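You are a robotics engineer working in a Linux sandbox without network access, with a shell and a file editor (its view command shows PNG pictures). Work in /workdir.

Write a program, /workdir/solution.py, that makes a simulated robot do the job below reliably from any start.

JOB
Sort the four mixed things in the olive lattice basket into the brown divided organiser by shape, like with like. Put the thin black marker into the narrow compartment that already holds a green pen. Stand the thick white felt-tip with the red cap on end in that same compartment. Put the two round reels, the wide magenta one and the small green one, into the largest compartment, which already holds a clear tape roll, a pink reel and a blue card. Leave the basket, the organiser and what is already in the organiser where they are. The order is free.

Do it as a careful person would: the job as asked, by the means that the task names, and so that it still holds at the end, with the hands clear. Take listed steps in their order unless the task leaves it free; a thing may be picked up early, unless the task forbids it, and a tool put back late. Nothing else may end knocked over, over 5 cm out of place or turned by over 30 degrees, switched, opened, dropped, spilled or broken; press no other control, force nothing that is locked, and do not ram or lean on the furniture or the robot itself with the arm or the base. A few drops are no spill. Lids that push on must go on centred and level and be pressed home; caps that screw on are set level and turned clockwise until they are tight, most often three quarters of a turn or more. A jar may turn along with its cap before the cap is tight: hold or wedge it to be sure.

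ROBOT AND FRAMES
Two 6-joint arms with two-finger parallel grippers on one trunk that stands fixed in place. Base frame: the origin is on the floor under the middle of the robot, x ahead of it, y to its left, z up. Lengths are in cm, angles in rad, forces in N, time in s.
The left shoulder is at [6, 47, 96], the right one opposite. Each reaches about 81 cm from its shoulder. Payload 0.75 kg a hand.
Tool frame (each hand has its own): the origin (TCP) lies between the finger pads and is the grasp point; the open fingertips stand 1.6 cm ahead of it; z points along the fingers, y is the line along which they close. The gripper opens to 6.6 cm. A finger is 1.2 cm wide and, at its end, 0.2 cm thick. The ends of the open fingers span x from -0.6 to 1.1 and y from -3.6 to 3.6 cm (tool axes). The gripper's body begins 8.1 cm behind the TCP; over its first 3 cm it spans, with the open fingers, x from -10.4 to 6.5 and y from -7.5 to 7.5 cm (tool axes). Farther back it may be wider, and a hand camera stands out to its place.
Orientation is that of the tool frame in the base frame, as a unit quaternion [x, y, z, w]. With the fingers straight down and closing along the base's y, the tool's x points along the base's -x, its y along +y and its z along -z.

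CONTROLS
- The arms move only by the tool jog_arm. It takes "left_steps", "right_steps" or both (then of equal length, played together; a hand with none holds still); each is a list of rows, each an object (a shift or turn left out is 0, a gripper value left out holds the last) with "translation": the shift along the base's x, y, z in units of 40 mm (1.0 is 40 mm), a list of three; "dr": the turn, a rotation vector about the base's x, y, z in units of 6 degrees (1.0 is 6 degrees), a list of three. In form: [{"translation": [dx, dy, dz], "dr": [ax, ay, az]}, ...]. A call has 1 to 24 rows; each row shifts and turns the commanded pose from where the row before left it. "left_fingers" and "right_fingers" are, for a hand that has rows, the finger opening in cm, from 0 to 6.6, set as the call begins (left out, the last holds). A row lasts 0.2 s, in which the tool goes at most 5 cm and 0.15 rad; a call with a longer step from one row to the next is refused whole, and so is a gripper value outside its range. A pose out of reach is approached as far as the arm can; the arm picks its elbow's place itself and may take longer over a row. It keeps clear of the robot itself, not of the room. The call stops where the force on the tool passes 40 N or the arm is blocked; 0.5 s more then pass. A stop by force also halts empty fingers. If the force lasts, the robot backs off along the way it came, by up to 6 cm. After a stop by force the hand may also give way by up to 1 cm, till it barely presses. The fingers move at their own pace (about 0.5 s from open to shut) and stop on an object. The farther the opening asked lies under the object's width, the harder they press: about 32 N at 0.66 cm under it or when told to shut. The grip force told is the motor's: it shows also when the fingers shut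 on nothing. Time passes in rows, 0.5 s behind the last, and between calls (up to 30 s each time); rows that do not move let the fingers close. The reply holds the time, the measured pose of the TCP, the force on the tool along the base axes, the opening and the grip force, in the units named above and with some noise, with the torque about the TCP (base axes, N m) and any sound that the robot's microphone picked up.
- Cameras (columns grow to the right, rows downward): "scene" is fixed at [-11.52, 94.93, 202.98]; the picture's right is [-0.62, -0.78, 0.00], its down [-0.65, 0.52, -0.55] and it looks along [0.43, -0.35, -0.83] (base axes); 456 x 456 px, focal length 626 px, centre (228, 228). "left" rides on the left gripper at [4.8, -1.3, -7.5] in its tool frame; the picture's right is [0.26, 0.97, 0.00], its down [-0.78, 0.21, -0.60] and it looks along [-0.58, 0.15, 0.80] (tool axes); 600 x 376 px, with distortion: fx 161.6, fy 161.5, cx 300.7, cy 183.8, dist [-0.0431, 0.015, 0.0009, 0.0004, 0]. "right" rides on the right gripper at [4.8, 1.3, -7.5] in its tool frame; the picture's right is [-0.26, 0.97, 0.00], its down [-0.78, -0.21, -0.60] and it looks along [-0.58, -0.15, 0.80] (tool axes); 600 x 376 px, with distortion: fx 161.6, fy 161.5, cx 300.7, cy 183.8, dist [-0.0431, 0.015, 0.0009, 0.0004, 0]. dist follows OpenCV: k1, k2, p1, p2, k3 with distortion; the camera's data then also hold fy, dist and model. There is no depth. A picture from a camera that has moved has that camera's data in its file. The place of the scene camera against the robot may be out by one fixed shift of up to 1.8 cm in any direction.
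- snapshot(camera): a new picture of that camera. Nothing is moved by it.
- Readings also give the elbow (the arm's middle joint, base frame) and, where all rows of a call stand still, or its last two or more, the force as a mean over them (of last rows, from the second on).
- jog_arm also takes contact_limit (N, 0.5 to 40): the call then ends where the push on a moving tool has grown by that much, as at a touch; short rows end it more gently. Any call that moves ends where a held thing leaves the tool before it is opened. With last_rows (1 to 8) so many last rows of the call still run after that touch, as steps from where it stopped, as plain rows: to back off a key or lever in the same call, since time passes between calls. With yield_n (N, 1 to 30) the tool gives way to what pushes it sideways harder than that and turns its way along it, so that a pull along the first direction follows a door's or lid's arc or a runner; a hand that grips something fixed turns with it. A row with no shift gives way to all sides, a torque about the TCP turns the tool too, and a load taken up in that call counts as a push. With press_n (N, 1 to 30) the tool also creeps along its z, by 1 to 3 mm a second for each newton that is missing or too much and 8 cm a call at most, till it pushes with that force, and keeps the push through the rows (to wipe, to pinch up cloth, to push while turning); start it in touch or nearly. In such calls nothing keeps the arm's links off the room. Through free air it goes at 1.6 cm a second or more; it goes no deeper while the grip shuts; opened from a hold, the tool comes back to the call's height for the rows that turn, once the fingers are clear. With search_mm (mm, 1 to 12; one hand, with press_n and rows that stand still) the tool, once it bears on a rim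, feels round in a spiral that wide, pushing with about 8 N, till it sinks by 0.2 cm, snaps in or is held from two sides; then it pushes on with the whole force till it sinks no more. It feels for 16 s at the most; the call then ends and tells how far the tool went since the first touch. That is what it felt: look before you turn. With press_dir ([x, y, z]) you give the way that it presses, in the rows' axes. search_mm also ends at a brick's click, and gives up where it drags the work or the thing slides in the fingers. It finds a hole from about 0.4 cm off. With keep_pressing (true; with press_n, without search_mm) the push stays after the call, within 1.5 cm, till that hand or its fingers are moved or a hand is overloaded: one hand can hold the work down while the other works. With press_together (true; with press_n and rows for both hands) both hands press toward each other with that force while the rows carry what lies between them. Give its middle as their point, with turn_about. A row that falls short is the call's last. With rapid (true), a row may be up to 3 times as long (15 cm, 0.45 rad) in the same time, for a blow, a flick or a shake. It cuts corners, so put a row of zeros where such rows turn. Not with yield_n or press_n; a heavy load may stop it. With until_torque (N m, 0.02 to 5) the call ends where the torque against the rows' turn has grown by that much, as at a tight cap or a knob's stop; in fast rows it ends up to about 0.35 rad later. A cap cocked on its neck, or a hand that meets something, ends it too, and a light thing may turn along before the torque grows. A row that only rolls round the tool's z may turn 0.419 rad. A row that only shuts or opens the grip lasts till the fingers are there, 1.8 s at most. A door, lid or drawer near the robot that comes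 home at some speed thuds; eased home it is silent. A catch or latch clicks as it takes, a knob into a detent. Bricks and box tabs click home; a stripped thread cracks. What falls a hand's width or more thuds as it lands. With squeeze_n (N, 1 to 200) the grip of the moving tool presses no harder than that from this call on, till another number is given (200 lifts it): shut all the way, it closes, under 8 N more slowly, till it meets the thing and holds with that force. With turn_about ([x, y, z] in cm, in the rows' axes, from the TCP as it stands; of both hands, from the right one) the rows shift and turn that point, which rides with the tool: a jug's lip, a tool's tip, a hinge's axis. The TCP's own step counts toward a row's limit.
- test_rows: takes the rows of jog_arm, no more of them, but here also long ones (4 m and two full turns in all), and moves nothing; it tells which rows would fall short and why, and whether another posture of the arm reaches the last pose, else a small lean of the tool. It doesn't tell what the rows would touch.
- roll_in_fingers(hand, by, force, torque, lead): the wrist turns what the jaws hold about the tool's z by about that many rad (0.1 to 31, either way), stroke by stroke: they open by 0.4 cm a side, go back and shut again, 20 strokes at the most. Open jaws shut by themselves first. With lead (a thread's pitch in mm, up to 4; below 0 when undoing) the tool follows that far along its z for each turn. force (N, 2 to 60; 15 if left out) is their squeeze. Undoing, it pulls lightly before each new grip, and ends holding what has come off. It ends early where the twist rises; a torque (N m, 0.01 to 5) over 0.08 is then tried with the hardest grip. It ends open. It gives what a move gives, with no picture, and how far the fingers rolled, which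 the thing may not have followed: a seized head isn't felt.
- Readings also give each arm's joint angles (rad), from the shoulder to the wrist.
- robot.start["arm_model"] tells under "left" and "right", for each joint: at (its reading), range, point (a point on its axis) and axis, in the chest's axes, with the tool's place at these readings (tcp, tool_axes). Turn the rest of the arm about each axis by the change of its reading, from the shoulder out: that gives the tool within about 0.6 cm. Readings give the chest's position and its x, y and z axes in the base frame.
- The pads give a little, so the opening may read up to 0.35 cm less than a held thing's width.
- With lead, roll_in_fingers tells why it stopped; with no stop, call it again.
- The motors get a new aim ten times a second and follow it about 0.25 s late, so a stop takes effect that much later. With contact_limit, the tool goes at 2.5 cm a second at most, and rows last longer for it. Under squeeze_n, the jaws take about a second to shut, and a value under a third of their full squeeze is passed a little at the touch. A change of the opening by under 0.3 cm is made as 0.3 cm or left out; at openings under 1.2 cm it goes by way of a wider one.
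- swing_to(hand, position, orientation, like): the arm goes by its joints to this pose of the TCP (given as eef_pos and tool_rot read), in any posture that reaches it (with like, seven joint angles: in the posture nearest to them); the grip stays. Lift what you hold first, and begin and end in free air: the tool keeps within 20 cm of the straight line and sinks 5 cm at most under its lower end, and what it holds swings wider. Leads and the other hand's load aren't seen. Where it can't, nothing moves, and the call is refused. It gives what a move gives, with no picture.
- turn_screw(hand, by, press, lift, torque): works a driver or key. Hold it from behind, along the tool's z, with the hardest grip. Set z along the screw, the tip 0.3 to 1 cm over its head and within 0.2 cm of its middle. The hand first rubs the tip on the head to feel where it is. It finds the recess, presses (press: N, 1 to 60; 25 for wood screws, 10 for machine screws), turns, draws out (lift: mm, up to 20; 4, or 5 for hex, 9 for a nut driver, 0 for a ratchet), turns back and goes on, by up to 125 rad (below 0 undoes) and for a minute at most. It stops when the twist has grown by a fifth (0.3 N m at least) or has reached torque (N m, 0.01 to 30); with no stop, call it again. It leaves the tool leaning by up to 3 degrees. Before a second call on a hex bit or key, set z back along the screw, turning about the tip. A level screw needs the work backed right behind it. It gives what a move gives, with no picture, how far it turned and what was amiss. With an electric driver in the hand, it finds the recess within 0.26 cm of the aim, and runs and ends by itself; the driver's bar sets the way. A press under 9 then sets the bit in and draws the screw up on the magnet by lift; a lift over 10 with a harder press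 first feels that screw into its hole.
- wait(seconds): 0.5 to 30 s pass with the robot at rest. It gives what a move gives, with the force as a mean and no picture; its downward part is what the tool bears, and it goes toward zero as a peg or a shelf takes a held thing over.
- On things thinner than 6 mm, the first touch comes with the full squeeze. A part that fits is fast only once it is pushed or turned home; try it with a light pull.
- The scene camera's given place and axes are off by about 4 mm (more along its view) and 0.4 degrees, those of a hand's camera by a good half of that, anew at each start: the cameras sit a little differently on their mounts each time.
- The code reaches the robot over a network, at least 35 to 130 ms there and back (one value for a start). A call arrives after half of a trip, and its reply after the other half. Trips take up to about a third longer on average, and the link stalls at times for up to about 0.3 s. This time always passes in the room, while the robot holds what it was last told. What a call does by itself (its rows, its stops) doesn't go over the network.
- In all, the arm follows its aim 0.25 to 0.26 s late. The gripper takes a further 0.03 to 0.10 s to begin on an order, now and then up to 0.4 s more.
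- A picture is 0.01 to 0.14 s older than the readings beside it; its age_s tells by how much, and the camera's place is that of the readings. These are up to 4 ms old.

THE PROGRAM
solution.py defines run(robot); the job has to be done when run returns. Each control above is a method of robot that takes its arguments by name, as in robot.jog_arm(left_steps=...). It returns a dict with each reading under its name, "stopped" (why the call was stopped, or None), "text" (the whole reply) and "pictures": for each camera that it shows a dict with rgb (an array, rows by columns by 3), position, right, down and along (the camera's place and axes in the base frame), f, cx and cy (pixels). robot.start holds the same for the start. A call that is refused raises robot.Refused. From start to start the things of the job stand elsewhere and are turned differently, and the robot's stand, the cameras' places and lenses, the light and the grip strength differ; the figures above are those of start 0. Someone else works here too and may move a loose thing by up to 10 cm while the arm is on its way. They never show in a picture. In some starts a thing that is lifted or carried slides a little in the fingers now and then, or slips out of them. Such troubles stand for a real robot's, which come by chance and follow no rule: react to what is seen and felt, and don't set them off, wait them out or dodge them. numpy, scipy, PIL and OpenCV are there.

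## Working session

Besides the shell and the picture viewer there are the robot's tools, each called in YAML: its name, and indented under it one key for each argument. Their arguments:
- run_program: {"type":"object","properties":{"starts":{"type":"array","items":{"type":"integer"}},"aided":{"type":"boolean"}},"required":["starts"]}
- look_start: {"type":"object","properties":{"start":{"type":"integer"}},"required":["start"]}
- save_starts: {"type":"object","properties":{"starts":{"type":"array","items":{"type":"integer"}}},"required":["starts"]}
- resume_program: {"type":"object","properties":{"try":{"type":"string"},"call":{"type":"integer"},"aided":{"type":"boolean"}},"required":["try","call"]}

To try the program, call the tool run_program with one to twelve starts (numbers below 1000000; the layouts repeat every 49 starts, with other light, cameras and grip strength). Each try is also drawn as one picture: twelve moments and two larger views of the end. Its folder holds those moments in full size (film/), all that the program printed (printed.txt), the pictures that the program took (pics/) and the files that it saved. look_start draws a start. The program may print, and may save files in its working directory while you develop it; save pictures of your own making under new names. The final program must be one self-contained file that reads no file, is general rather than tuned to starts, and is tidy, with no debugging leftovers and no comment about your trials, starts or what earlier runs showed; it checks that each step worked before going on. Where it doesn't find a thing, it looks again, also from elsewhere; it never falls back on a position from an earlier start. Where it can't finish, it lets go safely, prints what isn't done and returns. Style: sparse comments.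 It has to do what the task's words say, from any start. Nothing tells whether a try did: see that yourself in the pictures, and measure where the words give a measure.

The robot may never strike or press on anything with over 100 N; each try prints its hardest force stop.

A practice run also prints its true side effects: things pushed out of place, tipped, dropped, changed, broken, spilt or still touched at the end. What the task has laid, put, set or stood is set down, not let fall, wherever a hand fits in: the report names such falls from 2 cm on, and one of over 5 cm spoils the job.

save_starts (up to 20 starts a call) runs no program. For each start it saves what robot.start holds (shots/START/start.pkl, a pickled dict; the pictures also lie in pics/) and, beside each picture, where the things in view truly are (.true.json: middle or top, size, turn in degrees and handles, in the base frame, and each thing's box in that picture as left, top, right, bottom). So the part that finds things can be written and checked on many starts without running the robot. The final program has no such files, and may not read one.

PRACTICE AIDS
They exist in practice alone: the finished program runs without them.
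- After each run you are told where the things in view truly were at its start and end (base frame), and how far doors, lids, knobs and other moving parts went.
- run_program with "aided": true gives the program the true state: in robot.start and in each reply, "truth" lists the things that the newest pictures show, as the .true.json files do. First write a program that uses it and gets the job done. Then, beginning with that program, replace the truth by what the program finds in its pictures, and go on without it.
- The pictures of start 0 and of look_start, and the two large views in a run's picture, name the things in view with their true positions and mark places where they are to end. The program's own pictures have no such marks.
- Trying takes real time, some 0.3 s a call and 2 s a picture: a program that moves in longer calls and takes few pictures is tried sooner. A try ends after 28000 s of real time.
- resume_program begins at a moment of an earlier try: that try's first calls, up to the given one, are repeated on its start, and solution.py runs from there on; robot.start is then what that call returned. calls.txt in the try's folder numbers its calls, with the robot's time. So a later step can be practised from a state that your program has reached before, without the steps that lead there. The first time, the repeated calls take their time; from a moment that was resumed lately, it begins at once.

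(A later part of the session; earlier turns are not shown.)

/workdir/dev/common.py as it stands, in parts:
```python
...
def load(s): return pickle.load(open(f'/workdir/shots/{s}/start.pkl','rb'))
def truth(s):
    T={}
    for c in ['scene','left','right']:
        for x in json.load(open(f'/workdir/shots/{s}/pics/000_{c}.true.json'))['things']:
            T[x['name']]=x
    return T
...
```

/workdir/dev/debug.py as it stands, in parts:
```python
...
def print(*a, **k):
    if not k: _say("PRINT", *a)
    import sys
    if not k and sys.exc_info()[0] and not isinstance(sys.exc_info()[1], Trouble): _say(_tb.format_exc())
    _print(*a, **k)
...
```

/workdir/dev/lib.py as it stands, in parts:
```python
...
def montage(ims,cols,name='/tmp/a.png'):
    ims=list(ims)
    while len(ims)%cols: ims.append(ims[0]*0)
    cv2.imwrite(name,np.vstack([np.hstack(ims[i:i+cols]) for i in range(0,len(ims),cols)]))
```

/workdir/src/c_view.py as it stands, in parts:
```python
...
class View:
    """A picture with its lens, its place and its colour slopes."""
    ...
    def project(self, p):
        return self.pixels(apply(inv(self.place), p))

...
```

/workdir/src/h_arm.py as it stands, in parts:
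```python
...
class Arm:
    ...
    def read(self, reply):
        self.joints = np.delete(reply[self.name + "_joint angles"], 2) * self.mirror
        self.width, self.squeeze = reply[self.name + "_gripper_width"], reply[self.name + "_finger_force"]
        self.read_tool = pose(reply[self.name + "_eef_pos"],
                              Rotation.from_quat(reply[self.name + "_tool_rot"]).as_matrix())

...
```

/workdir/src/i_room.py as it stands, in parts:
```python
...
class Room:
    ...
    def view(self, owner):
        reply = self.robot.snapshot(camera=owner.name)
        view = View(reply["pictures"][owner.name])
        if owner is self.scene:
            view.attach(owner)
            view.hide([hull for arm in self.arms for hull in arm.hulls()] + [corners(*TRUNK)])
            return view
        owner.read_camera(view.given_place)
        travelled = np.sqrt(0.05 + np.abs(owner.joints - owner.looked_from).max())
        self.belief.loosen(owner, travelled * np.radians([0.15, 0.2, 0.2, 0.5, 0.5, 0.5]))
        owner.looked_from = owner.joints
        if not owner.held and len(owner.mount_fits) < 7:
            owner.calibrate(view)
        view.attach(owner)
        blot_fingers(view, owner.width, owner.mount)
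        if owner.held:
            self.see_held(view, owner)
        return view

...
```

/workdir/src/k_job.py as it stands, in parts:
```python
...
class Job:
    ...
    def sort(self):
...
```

```bash
cd /workdir && cat dev/lib.py dev/common.py && cat > /tmp/starts.py <<'E'
exec(open('/workdir/dev/lib.py').read())
np.set_printoptions(precision=0,suppress=True,linewidth=170)
for s in range(49):
    st=load(s); T=truth(s)
    b=T['olive lattice basket']; o=T['organiser big compartment']
    print(s,'L',np.array(st['left_eef_pos']),'R',np.array(st['right_eef_pos']),'basket',np.array(b.get('centre',b.get('top')))[:2],'org',np.array(o.get('centre',o.get('top')))[:2], np.round(st['left_tool_rot'],1), np.round(st['right_tool_rot'],1))
E
python /tmp/starts.py
```

```text
import sys,os; sys.path.insert(0,'/workdir/dev')
from common import *
import glob as _g
for _f in sorted(_g.glob('/workdir/src/*.py')): exec(compile(open(_f).read(),_f,'exec'))
def tool(r,h): return pose(r[h+'_eef_pos'],Rotation.from_quat(r[h+'_tool_rot']).as_matrix())
def draw(v,E,T,S=2,im=None,col=(0,255,0)):
    if im is None: im=cv2.resize(v.rgb[:,:,::-1].astype(np.uint8),None,fx=S,fy=S,interpolation=cv2.INTER_CUBIC)
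    if len(E.p)==0: return im
    uv,n,s=edge_profiles(v,E,T,np.array([-.7,0,.7]))
    for q,k in zip(uv,s.max(1)):
        if sample(v.free,q[None])[0]>.9: cv2.circle(im,tuple(np.int32(((q+.5)*S-.5)*8)),6,col if k>.04 else (0,0,255),-1,shift=3)
    return im
def montage(ims,cols,name='/tmp/a.png'):
    ims=list(ims)
    while len(ims)%cols: ims.append(ims[0]*0)
    cv2.imwrite(name,np.vstack([np.hstack(ims[i:i+cols]) for i in range(0,len(ims),cols)]))
import pickle, json, numpy as np, cv2,sys,glob
def load(s): return pickle.load(open(f'/workdir/shots/{s}/start.pkl','rb'))
def truth(s):
    T={}
    for c in ['scene','left','right']:
        for x in json.load(open(f'/workdir/shots/{s}/pics/000_{c}.true.json'))['things']:
            T[x['name']]=x
    return T
def org(T):
    b=T.get('organiser big compartment'); p=T.get('organiser pen slot')
    o=b or p
    if o is None: return None
    yaw=np.radians(o['yaw']); u=np.array([np.cos(yaw),np.sin(yaw)]); v=np.array([-u[1],u[0]])
    bc=np.array(b['top'][:2]) if b else np.array(p['top'][:2])+10.1*u-0.4*v
    return bc,yaw
def proj(p,X):
    X=np.atleast_2d(np.array(X,float))-p['position']
    x=X@p['right'];y=X@p['down'];z=X@p['along']
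    x=x/z;y=y/z
    if 'dist' in p:
        k1,k2,p1,p2,k3=p['dist'];r=x*x+y*y;g=1+k1*r+k2*r*r+k3*r**3
        x,y=x*g+2*p1*x*y+p2*(r+2*x*x),y*g+p1*(r+2*y*y)+2*p2*x*y
    return np.c_[p['cx']+p['f']*x,p['cy']+p.get('fy',p['f'])*y]
0 L [ 32.  49. 109.] R [ 40. -47. 104.] basket [42. 71.] org [65. 48.] [ 0.  1. -0. -0.] [ 0.  1.  0. -0.]Traceback (most recent call last):
  File "/tmp/starts.py", line 5, in <module>
    b=T['olive lattice basket']; o=T['organiser big compartment']
      ~^^^^^^^^^^^^^^^^^^^^^^^^
KeyError: 'olive lattice basket'
```

```bash
cd /workdir && cat > /tmp/starts.py <<'E'
exec(open('/workdir/dev/lib.py').read())
np.set_printoptions(precision=0,suppress=True,linewidth=170)
for s in range(49):
    st=load(s); T=truth(s)
    b=T.get('olive lattice basket') or T.get('magenta ribbon reel') or {'centre':[0,0,0]}; o=T.get('organiser big compartment') or {'centre':[0,0,0]}
    print(s,'L',np.array(st['left_eef_pos']),'R',np.array(st['right_eef_pos']),'basket',np.array(b.get('centre',b.get('top')))[:2],'org',np.array(o.get('centre',o.get('top')))[:2], np.round(st['left_tool_rot'],1).tolist()[2:], np.round(st['right_tool_rot'],1).tolist()[2:])
E
python /tmp/starts.py
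```

```text
0 L [ 32.  49. 109.] R [ 40. -47. 104.] basket [42. 71.] org [65. 48.] [-0.0, -0.0] [0.0, -0.0]
1 L [ 40.  47. 104.] R [ 17. -81. 107.] basket [ 59. -57.] org [ 36. -81.] [0.0, -0.0] [0.0, -0.0]
2 L [ 27.  12. 109.] R [ 34. -10. 101.] basket [42. 12.] org [48. -7.] [0.0, -0.0] [-0.0, -0.0]
3 L [ 28.   8. 108.] R [ 33. -13. 103.] basket [37.  6.] org [ 30. -16.] [0.0, -0.0] [-0.0, -0.0]
4 L [ 32.  46. 113.] R [ 29.   0. 101.] basket [43. 66.] org [59. 38.] [0.0, -0.0] [-0.0, -0.0]
5 L [ 30.  36. 109.] R [ 40. -47. 104.] basket [43. 66.] org [53. 49.] [0.0, -0.0] [0.0, -0.0]
6 L [ 40.  47. 104.] R [ 33. -49. 112.] basket [ 59. -57.] org [ 38. -77.] [0.0, -0.0] [0.0, -0.0]
7 L [ 40.  47. 105.] R [ 38. -42. 106.] basket [ 64. -50.] org [ 39. -73.] [0.0, -0.0] [-0.0, -0.0]
8 L [ 30.  19. 112.] R [ 28.  -8. 107.] basket [37. 12.] org [ 44. -15.] [0.0, -0.0] [-0.0, -0.0]
9 L [ 32.  36. 111.] R [ 29.   0. 101.] basket [43. 66.] org [61. 43.] [0.0, -0.0] [-0.0, -0.0]
10 L [ 31.  48. 110.] R [ 29.   0. 101.] basket [36. 73.] org [65. 55.] [0.0, -0.0] [-0.0, -0.0]
11 L [ 29.  -3. 101.] R [ 17. -81. 111.] basket [ 59. -50.] org [ 38. -64.] [0.0, -0.0] [0.0, -0.0]
12 L [ 29.  -1. 101.] R [ 39. -43. 109.] basket [ 59. -50.] org [ 41. -71.] [0.0, -0.0] [0.0, -0.0]
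13 L [ 40.  47. 106.] R [ 28. -38. 106.] basket [ 59. -50.] org [ 43. -80.] [0.0, -0.0] [-0.0, -0.0]
14 L [ 29.  -1. 101.] R [ 31. -39. 109.] basket [ 59. -50.] org [0 0] [0.0, -0.0] [-0.0, -0.0]
15 L [ 29.  -2. 101.] R [ 34. -43. 110.] basket [ 64. -50.] org [ 41. -74.] [0.0, -0.0] [-0.0, -0.0]
16 L [ 29.  -2. 101.] R [ 32. -45. 108.] basket [ 59. -50.] org [ 45. -68.] [0.0, -0.0] [-0.0, -0.0]
17 L [ 31.  36. 106.] R [ 29.   0. 101.] basket [36. 73.] org [51. 59.] [0.0, -0.0] [-0.0, -0.0]
18 L [ 40.  47. 106.] R [ 34. -48. 106.] basket [ 59. -50.] org [ 48. -73.] [0.0, -0.0] [0.0, -0.0]
19 L [ 38.  44. 108.] R [ 40. -47. 104.] basket [43. 66.] org [59. 46.] [0.0, -0.0] [-0.0, -0.0]
20 L [ 38.  18. 101.] R [ 33. -14. 101.] basket [45. 15.] org [ 41. -16.] [0.0, -0.0] [-0.0, -0.0]
21 L [ 29.  -0. 105.] R [ 17. -81. 108.] basket [ 52. -57.] org [0 0] [0.0, -0.0] [0.0, -0.0]
22 L [ 29.  -2. 101.] R [ 31. -48. 111.] basket [ 52. -57.] org [ 36. -82.] [0.0, -0.0] [0.0, -0.0]
23 L [ 17.  81. 104.] R [ 29.   1. 101.] basket [57. 52.] org [0 0] [-0.0, -0.0] [-0.0, -0.0]
24 L [ 40.  47. 104.] R [ 17. -81. 108.] basket [ 52. -57.] org [ 31. -84.] [-0.0, -0.0] [0.0, -0.0]
25 L [ 32.  15. 104.] R [ 27.  -9. 106.] basket [42.  6.] org [ 37. -14.] [0.0, -0.0] [-0.0, -0.0]
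26 L [ 32.  38. 110.] R [ 40. -47. 104.] basket [50. 59.] org [65. 33.] [0.0, -0.0] [-0.0, -0.0]
27 L [ 40.  47. 104.] R [ 34. -46. 110.] basket [ 59. -50.] org [0 0] [0.0, -0.0] [0.0, -0.0]
28 L [ 32.  16. 105.] R [ 28.  -6. 107.] basket [45. 15.] org [ 39. -13.] [0.0, -0.0] [-0.0, -0.0]
29 L [ 40.  47. 104.] R [ 33. -46. 110.] basket [ 57. -56.] org [ 34. -79.] [0.0, -0.0] [0.0, -0.0]
30 L [ 40.  47. 104.] R [ 17. -81. 109.] basket [ 59. -50.] org [ 38. -62.] [0.0, -0.0] [0.0, -0.0]
31 L [ 29.  -2. 101.] R [ 33. -45. 112.] basket [ 59. -50.] org [ 42. -69.] [0.0, -0.0] [0.0, -0.0]
32 L [ 40.  47. 104.] R [ 32. -39. 108.] basket [ 59. -50.] org [ 34. -68.] [0.0, -0.0] [-0.0, -0.0]
33 L [ 37.  20. 104.] R [ 35.  -7. 101.] basket [37. 12.] org [34. -5.] [0.0, -0.0] [-0.0, -0.0]
34 L [ 29.  -2. 101.] R [ 29. -39. 105.] basket [ 59. -50.] org [ 42. -70.] [0.0, -0.0] [-0.0, -0.0]
35 L [ 29.  -0. 105.] R [ 33. -42. 112.] basket [ 59. -50.] org [ 49. -79.] [0.0, -0.0] [-0.0, -0.0]
36 L [ 29.  37. 111.] R [ 40. -47. 104.] basket [43. 66.] org [65. 46.] [0.0, -0.0] [-0.0, -0.0]
37 L [ 29.  -3. 101.] R [ 17. -81. 105.] basket [ 52. -57.] org [ 26. -85.] [0.0, -0.0] [0.0, -0.0]
38 L [ 29.  -2. 101.] R [ 32. -42. 112.] basket [ 59. -50.] org [0 0] [0.0, -0.0] [0.0, -0.0]
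39 L [ 39.  45. 107.] R [ 40. -47. 104.] basket [42. 71.] org [68. 36.] [0.0, -0.0] [-0.0, -0.0]
40 L [ 33.  38. 112.] R [ 29.   0. 101.] basket [43. 66.] org [62. 54.] [0.0, -0.0] [-0.0, -0.0]
41 L [ 33.  46. 106.] R [ 40. -47. 104.] basket [42. 71.] org [68. 44.] [-0.0, -0.0] [0.0, -0.0]
42 L [ 32.  15. 105.] R [ 28.  -8. 107.] basket [42. 12.] org [ 42. -10.] [0.0, -0.0] [-0.0, -0.0]
43 L [ 40.  47. 104.] R [ 32. -39. 109.] basket [ 59. -50.] org [ 39. -80.] [0.0, -0.0] [-0.0, -0.0]
44 L [ 29.  -2. 101.] R [ 32. -41. 104.] basket [ 64. -49.] org [ 51. -77.] [0.0, -0.0] [-0.0, -0.0]
45 L [ 28.  34. 113.] R [ 29.   2. 101.] basket [50. 59.] org [59. 38.] [0.0, -0.0] [-0.0, -0.0]
46 L [ 36.  22. 106.] R [ 32. -15. 106.] basket [42. 12.] org [ 38. -15.] [0.0, -0.0] [-0.0, -0.0]
47 L [ 27.  39. 110.] R [ 40. -47. 104.] basket [43. 66.] org [59. 45.] [0.0, -0.0] [0.0, -0.0]
48 L [ 40.  47. 104.] R [ 29. -41. 113.] basket [ 59. -50.] org [ 39. -73.] [0.0, -0.0] [0.0, -0.0]
```

```bash
cd /workdir && cat > /tmp/mm.py <<'E'
exec(open('/workdir/dev/lib.py').read())
ims=[]
for s in (2,28,33,4,11,23):
    st=load(s); v=View(st['pictures']['scene']); im=v.rgb[:,:,::-1].astype(np.uint8).copy()
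    for y in (50,-50):
        for z in (76,109):
            q=v.project(np.array([28.,y,z])); cv2.circle(im,(int(q[0]),int(q[1])),4,(0,0,255) if z>80 else (255,0,0),-1)
    cv2.putText(im,str(s),(5,20),0,.7,(0,255,255),2); ims.append(im)
montage(ims,3)
E
python /tmp/mm.py
```

```text
(no output)
```

View /tmp/a.png

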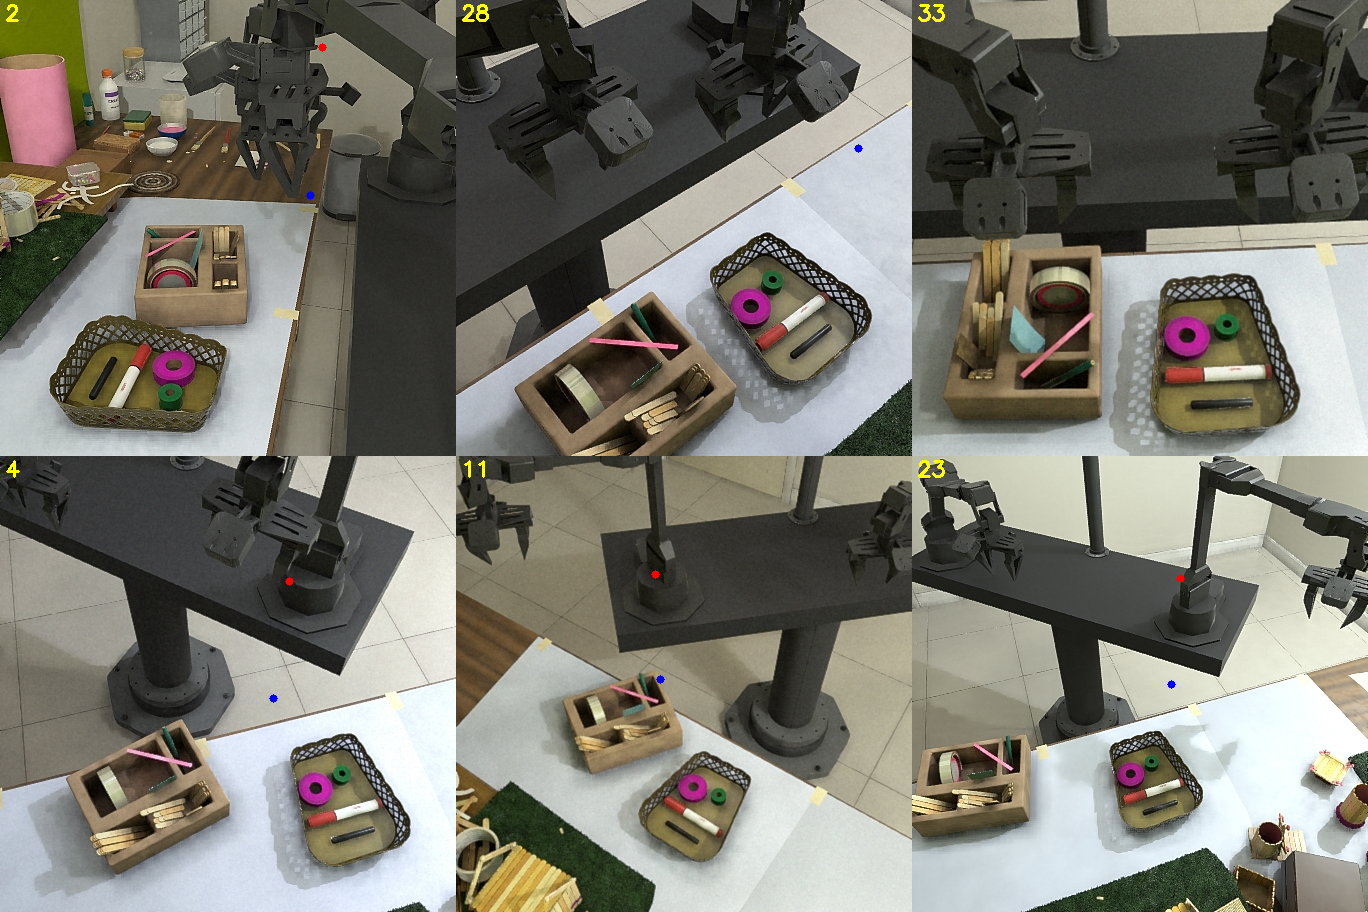

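```bash
cd /workdir && tail -60 runs/019_start74/debug.txt | cut -c1-220; grep -n -i "short" runs/019_start74/calls.txt | head; tail -5 runs/019_start74/calls.txt | cut -c1-300
```

```text
  973 c495 GRIP black marker 4.4 left [42.97 19.41 80.11] z [ 0.28 -0.16 -0.95] 2.76 1.8s
  978 c496 TRAVEL left [42.97 19.41 87.11] z [ 0.28 -0.16 -0.95] q [-0.65  0.28  1.88  0.08  0.69 -0.29] left [ 0.01 -0.18  0.  ]
  980 c497    fingers 2.76 -> 2.76
  980 c497    reach z 87.1 left [ 0.08 -0.17  0.01] rot 0.2 n 0 lag [  9  38   4 -16  -3  21] F 13 q3 1.88
  980 c498 VIEW 92 left [42.84 19.56 87.12]
  980 c498    track black marker True [0.71, 0.76] [45.3  18.12 77.83] err [ 8.7  26.12 -1.67] tilt 19.3/68 off [-0.43  1.52 -0.71  0.38 -1.99  4.66] 0.2s
  982 c499    reach z 83.1 left [-0.    0.03  0.21] rot 0.3 n 1 lag [ 11  10  -2 -21   0  31] F 8 q3 1.90
  982 c500 VIEW 93 left [42.94 19.37 82.88]
  982 c500    track black marker True [0.79, 0.76] [45.28 18.13 77.83] err [ 8.68 26.13 -1.67] tilt 19.3/68 off [-0.44  1.37 -0.7   0.35 -1.98  4.7 ] 0.2s
  984 c501    reach z 81.5 left [0.05 0.1  0.08] rot 0.8 n 1 lag [  8  14  -8 -21   7  28] F 7 q3 1.90
  988 c504    reach z 80.1 left [-0.31  0.21 -0.29] rot 0.7 n 3 lag [  6  12  14 -25  -6  27] F 13 q3 1.91
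  990 c505    fingers 0.00 -> 0.33
  992 c506    fingers 2.76 -> 2.73
  992 c506 take TROUBLE the fingers missed the black marker
  992 c506 PRINT Note: the fingers missed the black marker.
  995 c507    reach z 86.5 left [ 0.09 -0.17  0.16] rot 0.8 n 1 lag [  8  41  18 -20  -5  25] F 10 q3 1.87
  995 c507 STATE sort_one
  997 c508 TRAVEL left [45.28 18.13 95.  ] z [ 0. -0. -1.] q [-0.63  0.45  1.27  0.01  1.44 -0.1 ] left [-0.14 -0.18 -0.24]
  999 c509    fingers 6.60 -> 6.60
  999 c510 VIEW 94 left [45.38 18.23 95.3 ]
  999 c510    track black marker True [0.86, 0.85] [45.31 18.15 77.83] err [ 8.71 26.15 -1.67] tilt 19.3/68 off [-0.43  1.37 -0.69  0.7  -2.19  4.06] 0.3s
  999 c510 GRIP black marker 4.4 left [42.96 19.45 80.11] z [ 0.28 -0.16 -0.95] 2.76 1.9s
 1004 c511 TRAVEL left [42.96 19.45 87.11] z [ 0.28 -0.16 -0.95] q [-0.65  0.29  1.86  0.08  0.7  -0.28] left [-0.09 -0.19  0.07]
 1006 c512    fingers 2.76 -> 2.79
 1006 c512    reach z 87.1 left [-0.08 -0.09  0.08] rot 0.5 n 0 lag [  9  44  -4 -20   0  25] F 17 q3 1.86
 1006 c513 VIEW 95 left [43.02 19.49 87.1 ]
 1006 c513    track black marker True [0.71, 0.87] [46.57 17.36 77.83] err [ 9.97 25.36 -1.67] tilt 19.3/68 off [-0.46  1.22 -0.32  0.69 -2.03  4.02] 0.2s
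 1008 c514    reach z 83.2 left [-0.25  0.19 -0.16] rot 0.7 n 1 lag [  7   9  10 -21   3  29] F 15 q3 1.84
 1008 c515 VIEW 96 left [44.23 18.69 83.41]
 1008 c515    track black marker True [0.8, 0.85] [46.61 17.32 77.83] err [10.01 25.32 -1.67] tilt 19.3/68 off [-0.48  1.4  -0.36  0.73 -1.98  3.94] 0.2s
 1010 c516    reach z 81.6 left [-0.02  0.07  0.03] rot 0.2 n 1 lag [ 10  11  -6 -18   1  26] F 7 q3 1.85
 1014 c519    reach z 80.2 left [-0.13 -0.01  0.  ] rot 1.0 n 3 lag [  6  12   9 -18  -9  30] F 14 q3 1.85
 1015 c520    fingers 0.00 -> 0.33
 1018 c521    fingers 2.76 -> 2.73
 1018 c521 take TROUBLE the fingers missed the black marker
 1018 c521 PRINT Note: the fingers missed the black marker.
 1020 c522    reach z 86.3 left [ 0.02 -0.22  0.13] rot 0.7 n 1 lag [  9  47   8 -19  -1  23] F 9 q3 1.81
 1020 c522 STATE sort_one
 1023 c523 TRAVEL left [46.61 17.32 95.  ] z [ 0. -0. -1.] q [-0.62  0.52  1.17 -0.    1.48 -0.08] left [-0.08 -0.12  0.18]
 1025 c524    fingers 6.60 -> 6.60
 1025 c525 VIEW 97 left [46.67 17.38 94.87]
 1025 c525    track black marker True [0.54, 0.82] [45.47 18.1  77.83] err [ 8.87 26.1  -1.67] tilt 19.3/68 off [-0.46  1.54 -0.58  0.74 -2.41  3.89] 0.2s
 1025 c525 GRIP black marker 4.4 left [43.18 19.5  80.12] z [ 0.27 -0.17 -0.95] 2.76 1.9s
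 1030 c526 TRAVEL left [43.18 19.5  87.12] z [ 0.27 -0.17 -0.95] q [-0.64  0.28  1.86  0.04  0.7  -0.19] left [ 0.14 -0.24 -0.09]
 1032 c527    fingers 2.76 -> 2.79
 1032 c527    reach z 87.1 left [ 0.19 -0.23 -0.11] rot 0.9 n 0 lag [  8  36   6 -16  -4  27] F 16 q3 1.87
 1032 c528 VIEW 98 left [42.9  19.71 87.29]
 1032 c528    track black marker True [0.79, 0.82] [45.3  17.96 77.83] err [ 8.7  25.96 -1.67] tilt 19.3/68 off [-0.36  1.5  -0.78  0.65 -2.36  3.82] 0.2s
 1034 c529    reach z 83.1 left [-0.08  0.19 -0.15] rot 0.8 n 1 lag [  7   9   2 -14  -8  17] F 7 q3 1.90
 1034 c530 VIEW 99 left [42.99 19.14 83.28]
 1034 c530    track black marker True [0.77, 0.76] [45.4  17.96 77.83] err [ 8.8  25.96 -1.67] tilt 19.3/68 off [-0.38  1.61 -0.78  0.78 -2.5   4.06] 0.2s
 1035 c531    reach z 81.5 left [-0.    0.07 -0.12] rot 0.3 n 1 lag [  3   7   4 -11  -7  17] F 6 q3 1.90
 1039 c534    reach z 80.1 left [-0.1   0.13 -0.04] rot 0.6 n 3 lag [  7  13   9 -15  -6  19] F 13 q3 1.90
 1041 c535    fingers 0.00 -> 0.30
 1044 c536    fingers 2.76 -> 2.79
 1044 c536 take TROUBLE the fingers missed the black marker
 1044 c536 PRINT Note: the fingers missed the black marker.
 1046 c537    reach z 86.2 left [ 0.17 -0.15  0.19] rot 0.5 n 1 lag [  9  40  16 -16  -6  23] F 11 q3 1.86
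 1050 c538 PRINT Not done: the black marker is not in its place.
 1050 c538 END
534 1039.2 s jog_arm
535 1041.0 s jog_arm
536 1043.6 s jog_arm
537 1046.0 s jog_arm
538 1049.6 s jog_arm
```

```bash
cd /workdir && grep -n -E "PRINT|MOVED|STOPPED|find_container|TRAVEL" runs/019_start74/debug.txt | sed -n 30,80p | cut -c1-230; python - <<'E'
import numpy as np
np.set_printoptions(precision=2,suppress=True,linewidth=170)
import glob
for d in sorted(glob.glob('/workdir/runs/01[6-9]*')):
    try: L=[l.split() for l in open(d+'/forces.txt')]
    except: continue
    worst=[]
    for l in L:
        q=np.delete(np.array(l[2:9],float),2); side=1 if l[1]=='left' else -1
        q=q*np.array([-side,1,1,-side,1,-side]); aim=np.array(l[15:21],float)
        worst.append((np.abs(q-aim).max(),int(l[0]),(q-aim).round(2)))
    worst.sort(key=lambda w:-w[0])
    print(d.split('/')[-1],[(round(w[0],3),w[1]) for w in worst[:4]], worst[0][2])
E
```

```text
347:  518 c284 TRAVEL left [41.52  8.42 82.45] z [ 0.21  0.36 -0.91] q [-0.97  0.89  1.01  0.39  1.48 -2.19] left [0.11 0.01 0.01]
358:  531 c291 TRAVEL left [41.65 12.22 95.  ] z [ 0.07 -0.07 -1.  ] q [-0.77  0.43  1.32 -0.    1.3  -0.06] left [-0.23  0.09 -0.25]
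365:  542 c295 TRAVEL right [41.52  8.02 85.14] z [ 0.24  0.44 -0.87] q [ 1.    0.88  0.98  0.03  0.8  -0.11] left [-0.03  0.03 -0.1 ]
383:  568 c310 TRAVEL right [48.06 -1.91 95.14] z [-0.04  0.74 -0.67] q [0.63 0.68 1.13 0.8  1.   1.83] left [-0.17 -0.15 -0.25]
386:  572 c312 TRAVEL right [ 48.06 -13.91  93.14] z [-0.04  0.74 -0.67] q [0.41 0.51 1.52 0.92 1.05 1.49] left [-0.02  0.08 -0.09]
395:  575 c315 TRAVEL right [ 53.81 -16.76  95.83] z [ 0.12  0.62 -0.77] q [0.39 0.52 1.33 0.64 1.03 1.76] left [0.2  0.08 0.41]
398:  577 c317 TRAVEL right [ 47.75 -13.26  93.83] z [ 0.12  0.62 -0.77] q [0.52 0.4  1.58 0.69 0.84 1.77] left [ 0.22 -0.17 -0.29]
430:  625 c353 TRAVEL right [ 42.7  -13.39  95.  ] z [ 0.  0. -1.] q [ 0.75  0.53  1.18 -0.02  1.47  0.01] left [ 0.16 -0.15 -0.02]
440:  636 c357 TRAVEL left [45.46  6.43 95.  ] z [ 0.21 -0.21 -0.96] q [-0.81  0.55  1.16 -0.    1.16 -0.09] left [ 0.18  0.13 -0.41]
448:  653 c359 TRAVEL left [43.84 16.91 85.13] z [ 0.37  0.05 -0.93] q [-0.79  0.46  1.7   0.44  0.81 -1.29] left [-0.38  0.06  0.32]
462:  668 c370 PRINT Note: the black marker slipped out.
465:  674 c372 TRAVEL left [43.59 16.49 95.  ] z [ 0. -0. -1.] q [-0.69  0.45  1.29  0.    1.42 -0.08] left [ 0.06 -0.03 -0.1 ]
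467:  677 c374    MOVED olive lattice basket [-9.2  4.6  0. ]
471:  680 c376    find_container basket True [None, 0.89, 0.52, 0.34] [  6.61 -57.95  76.  ]   0.9s
472:  686 c378 TRAVEL right [  6.61 -57.95  95.  ] z [ 0. -0. -1.] q [ 0.35 -1.08  2.54 -0.02  1.67  1.43] left [ -5.69 -13.34  -3.66]
475:  686 c379    find_container basket True [0.76, 0.62, 0.9, 0.66] [ 55.77 -82.41  76.  ]  off [-0.86 -0.84  0.45  1.73 -1.2  -0.22] 1.2s
476:  697 c382 TRAVEL left [43.59 16.49 95.  ] z [ 0. -0. -1.] q [-0.68  0.46  1.29  0.    1.41 -0.07] left [ 0.   -0.07  0.14]
479:  701 c385 TRAVEL left [43.88 11.07 95.  ] z [ 0.07 -0.07 -1.  ] q [-0.76  0.53  1.18  0.    1.35 -0.07] left [-0.06 -0.03 -0.03]
484:  709 c388 TRAVEL left [36.59 22.63 86.69] z [ 0.54 -0.15 -0.83] q [-0.82  0.08  2.32  0.97  0.38 -1.49] left [-0.07  0.01 -0.2 ]
497:  723 c398 PRINT Note: the fingers missed the black marker.
500:  730 c401 TRAVEL left [38.51 22.56 95.  ] z [ 0. -0. -1.] q [-0.64  0.19  1.7  -0.01  1.26 -0.06] left [0.28 0.08 0.04]
502:  732 c403    MOVED olive lattice basket [0.5 0.4 0. ]
506:  735 c405 TRAVEL left [39.64 21.76 95.  ] z [ 0. -0. -1.] q [-0.65  0.25  1.62  0.03  1.3  -0.09] left [-0.24 -0.38 -0.02]
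509:  747 c410 TRAVEL right [ 50.95 -78.99  95.  ] z [ 0.24 -0.17 -0.96] q [ 0.07 -0.04  1.78 -0.24  1.31  0.38] left [  8.41 -30.18  -7.12]
513:  753 c414    find_container basket True [0.89, None, 0.52, 0.37] [  6.59 -57.97  76.  ]   0.9s
514:  758 c416 TRAVEL right [  6.59 -57.97  95.  ] z [ 0. -0. -1.] q [ 1.05 -0.1   1.76 -0.08  1.68  1.46] left [-15.02 -35.45  -9.34]
517:  758 c417    find_container basket False [0.56, 0.53, 0.55, 0.49] [  6.59 -57.97  76.  ]  off [-0.88 -0.85  0.46  1.73 -1.21 -0.23] 1.2s
518:  768 c420 TRAVEL left [45. 47. 95.] z [ 0.  0. -1.] q [-0.    0.15  1.75  0.01  1.25 -0.08] left [-0.31 -0.1  -0.26]
520:  768 c421    find_container basket False [0.61, 0.63, 0.52, 0.7] [  6.59 -57.97  76.  ]  off [ 0.23  0.51 -1.03 -0.74 -0.41  4.69] 1.0s
522:  768 c422    find_container basket True [0.88, None, 0.53, 0.38] [  6.59 -57.99  76.  ]   0.9s
523:  779 c425 TRAVEL right [  6.59 -57.99  95.  ] z [ 0. -0. -1.] q [ 0.69 -0.38  2.07 -0.18  1.56  1.39] left [-18.69 -22.49  -7.77]
526:  779 c426    find_container basket True [0.76, 0.74, 0.67, 0.68] [ 56.12 -84.01  76.  ]  off [-0.87 -0.81  0.5   1.58 -0.84 -0.28] 1.0s
527:  790 c428 TRAVEL right [ 50.95 -78.99  95.  ] z [ 0.24 -0.17 -0.96] q [-0.07  0.91  0.25 -0.2   1.57 -0.36] left [-17.37 -23.49  -9.5 ]
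530:  796 c431 TRAVEL right [ 37.73 -13.64  95.  ] z [ 0.  0. -1.] q [ 0.48  0.32  1.42 -0.21  1.33 -0.1 ] left [-11.06  15.79  -3.27]
535:  806 c434 TRAVEL right [38.24  3.25 84.74] z [ 0.7   0.17 -0.69] q [ 0.89  0.58  1.62 -1.07  0.73  1.69] left [-10.59  15.66  -1.47]
541:  843 c445    MOVED organiser big compartment [-4.7  3.5  0. ]
542:  843 c445    MOVED green pen [-5.   4.9  0. ]
546:  902 c459 STOPPED stopped in row 22 (right hand): the force on the tool passed its limit at 40 N (the readings are from after the stop); the commanded pose is now the measured one 
549:  902 c459 PRINT Note: the arm was stopped (stopped in row 22 (right hand): the force on the tool passed its limit at 40 N (the readings are from after the stop); the commanded pose is now the measured one).
552:  916 c464 TRAVEL left [39.09  7.13 95.  ] z [ 0.13 -0.15 -0.98] q [-0.89  0.45  1.32  0.01  1.18 -0.08] left [-0.06  0.6   0.17]
553:  916 c465    MOVED organiser big compartment [-5.   1.8  0. ]
554:  916 c465    MOVED green pen [-5.1  1.3 -0.1]
555:  916 c465    MOVED pink ribbon [-10.4   6.5   0. ]
556:  916 c465    MOVED blue card sheet [-9.3  6.2 -0.1]
557:  916 c465    MOVED narrow tape roll [-9.9  4.8  0. ]
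561:  918 c466 TRAVEL left [39.09  7.13 95.  ] z [ 0.13 -0.15 -0.98] q [-0.88  0.45  1.34  0.01  1.19 -0.07] left [ 0.27 -0.19  1.03]
567:  928 c469 TRAVEL left [39.86 20.69 84.74] z [ 0.63 -0.34 -0.69] q [-0.74  0.21  2.36  2.53  0.28 -2.77] left [-0.14  0.14 -0.54]
573:  931 c472 PRINT Note: the black marker seems to have been moved.
576:  939 c474 TRAVEL left [42.63 21.12 95.  ] z [ 0. -0. -1.] q [-0.61  0.32  1.5  -0.01  1.35 -0.05] left [ 0.59  0.31 -0.19]
581:  943 c477 TRAVEL left [42.93 19.04 95.  ] z [ 0. -0. -1.] q [-0.65  0.38  1.42 -0.02  1.38 -0.03] left [ 0.57  0.69 -0.03]
588:  950 c479 TRAVEL left [42.8  19.2  86.35] z [ 0.28 -0.26 -0.92] q [-0.62  0.29  1.94 -0.09  0.57  0.15] left [0.27 0.01 0.31]
016_start2 [(np.float64(0.063), 131), (np.float64(0.059), 47), (np.float64(0.056), 193), (np.float64(0.055), 88)] [ 0.    0.06 -0.02  0.    0.02 -0.  ]
016_start20 [(np.float64(0.061), 122), (np.float64(0.057), 141), (np.float64(0.057), 50), (np.float64(0.056), 36)] [-0.    0.06  0.    0.    0.    0.  ]
016_start23 [(np.float64(0.062), 121), (np.float64(0.06), 122), (np.float64(0.06), 62), (np.float64(0.06), 27)] [-0.    0.06 -0.01  0.    0.01  0.  ]
016_start42 [(np.float64(0.125), 339), (np.float64(0.07), 227), (np.float64(0.067), 446), (np.float64(0.067), 255)] [-0.    0.12 -0.1   0.01  0.08 -0.  ]
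017_start23 [(np.float64(0.053), 22), (np.float64(0.053), 23), (np.float64(0.051), 24), (np.float64(0.051), 25)] [-0.    0.05 -0.01  0.    0.01 -0.  ]
018_start11 [(np.float64(0.059), 161), (np.float64(0.055), 218), (np.float64(0.052), 37), (np.float64(0.05), 118)] [ 0.    0.06  0.01 -0.    0.   -0.  ]
018_start12 [(np.float64(0.057), 135), (np.float64(0.055), 195), (np.float64(0.054), 81), (np.float64(0.054), 18)] [-0.    0.06 -0.   -0.01  0.01  0.01]
018_start13 [(np.float64(0.066), 194), (np.float64(0.065), 97), (np.float64(0.057), 80), (np.float64(0.056), 23)] [-0.    0.07 -0.01 -0.    0.02  0.  ]
018_start14 [(np.float64(0.059), 192), (np.float64(0.055), 195), (np.float64(0.054), 140), (np.float64(0.052), 20)] [-0.    0.06  0.    0.    0.01 -0.01]
018_start4 [(np.float64(0.053), 106), (np.float64(0.053), 104), (np.float64(0.052), 63), (np.float64(0.052), 170)] [ 0.    0.05 -0.01 -0.   -0.    0.01]
018_start5 [(np.float64(0.058), 204), (np.float64(0.057), 253), (np.float64(0.055), 184), (np.float64(0.055), 254)] [-0.    0.06  0.   -0.   -0.   -0.01]
018_start6 [(np.float64(0.051), 96), (np.float64(0.05), 79), (np.float64(0.049), 151), (np.float64(0.049), 23)] [ 0.    0.05  0.   -0.    0.01  0.  ]
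018_start9 [(np.float64(0.055), 50), (np.float64(0.055), 91), (np.float64(0.054), 167), (np.float64(0.054), 48)] [ 0.    0.06  0.01 -0.    0.   -0.01]
019_start52 [(np.float64(0.061), 105), (np.float64(0.056), 171), (np.float64(0.056), 192), (np.float64(0.054), 199)] [-0.    0.06  0.01  0.    0.01 -0.  ]
019_start57 [(np.float64(0.056), 25), (np.float64(0.056), 243), (np.float64(0.055), 235), (np.float64(0.054), 102)] [-0.    0.06  0.01 -0.   -0.01 -0.  ]
019_start69 [(np.float64(0.064), 218), (np.float64(0.064), 113), (np.float64(0.059), 219), (np.float64(0.059), 222)] [-0.    0.06 -0.01  0.   -0.01 -0.  ]
019_start70 [(np.float64(0.055), 198), (np.float64(0.054), 244), (np.float64(0.054), 199), (np.float64(0.052), 245)] [ 0.    0.05 -0.    0.    0.01 -0.  ]
019_start72 [(np.float64(0.069), 101), (np.float64(0.069), 74), (np.float64(0.064), 72), (np.float64(0.064), 146)] [ 0.    0.07 -0.02  0.    0.02 -0.  ]
019_start74 [(np.float64(2.569), 416), (np.float64(2.209), 425), (np.float64(2.088), 415), (np.float64(1.853), 378)] [ 2.57  0.81 -0.85 -0.07  0.29  1.44]
019_start77 [(np.float64(1.519), 34), (np.float64(1.491), 99), (np.float64(1.439), 31), (np.float64(1.422), 688)] [ 0.05 -0.33  0.73  0.61 -0.09 -1.52]
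019_start82 [(np.float64(1.964), 571), (np.float64(0.832), 569), (np.float64(0.721), 24), (np.float64(0.685), 146)] [-0.22  0.19 -0.63 -0.06  0.48 -1.96]
```

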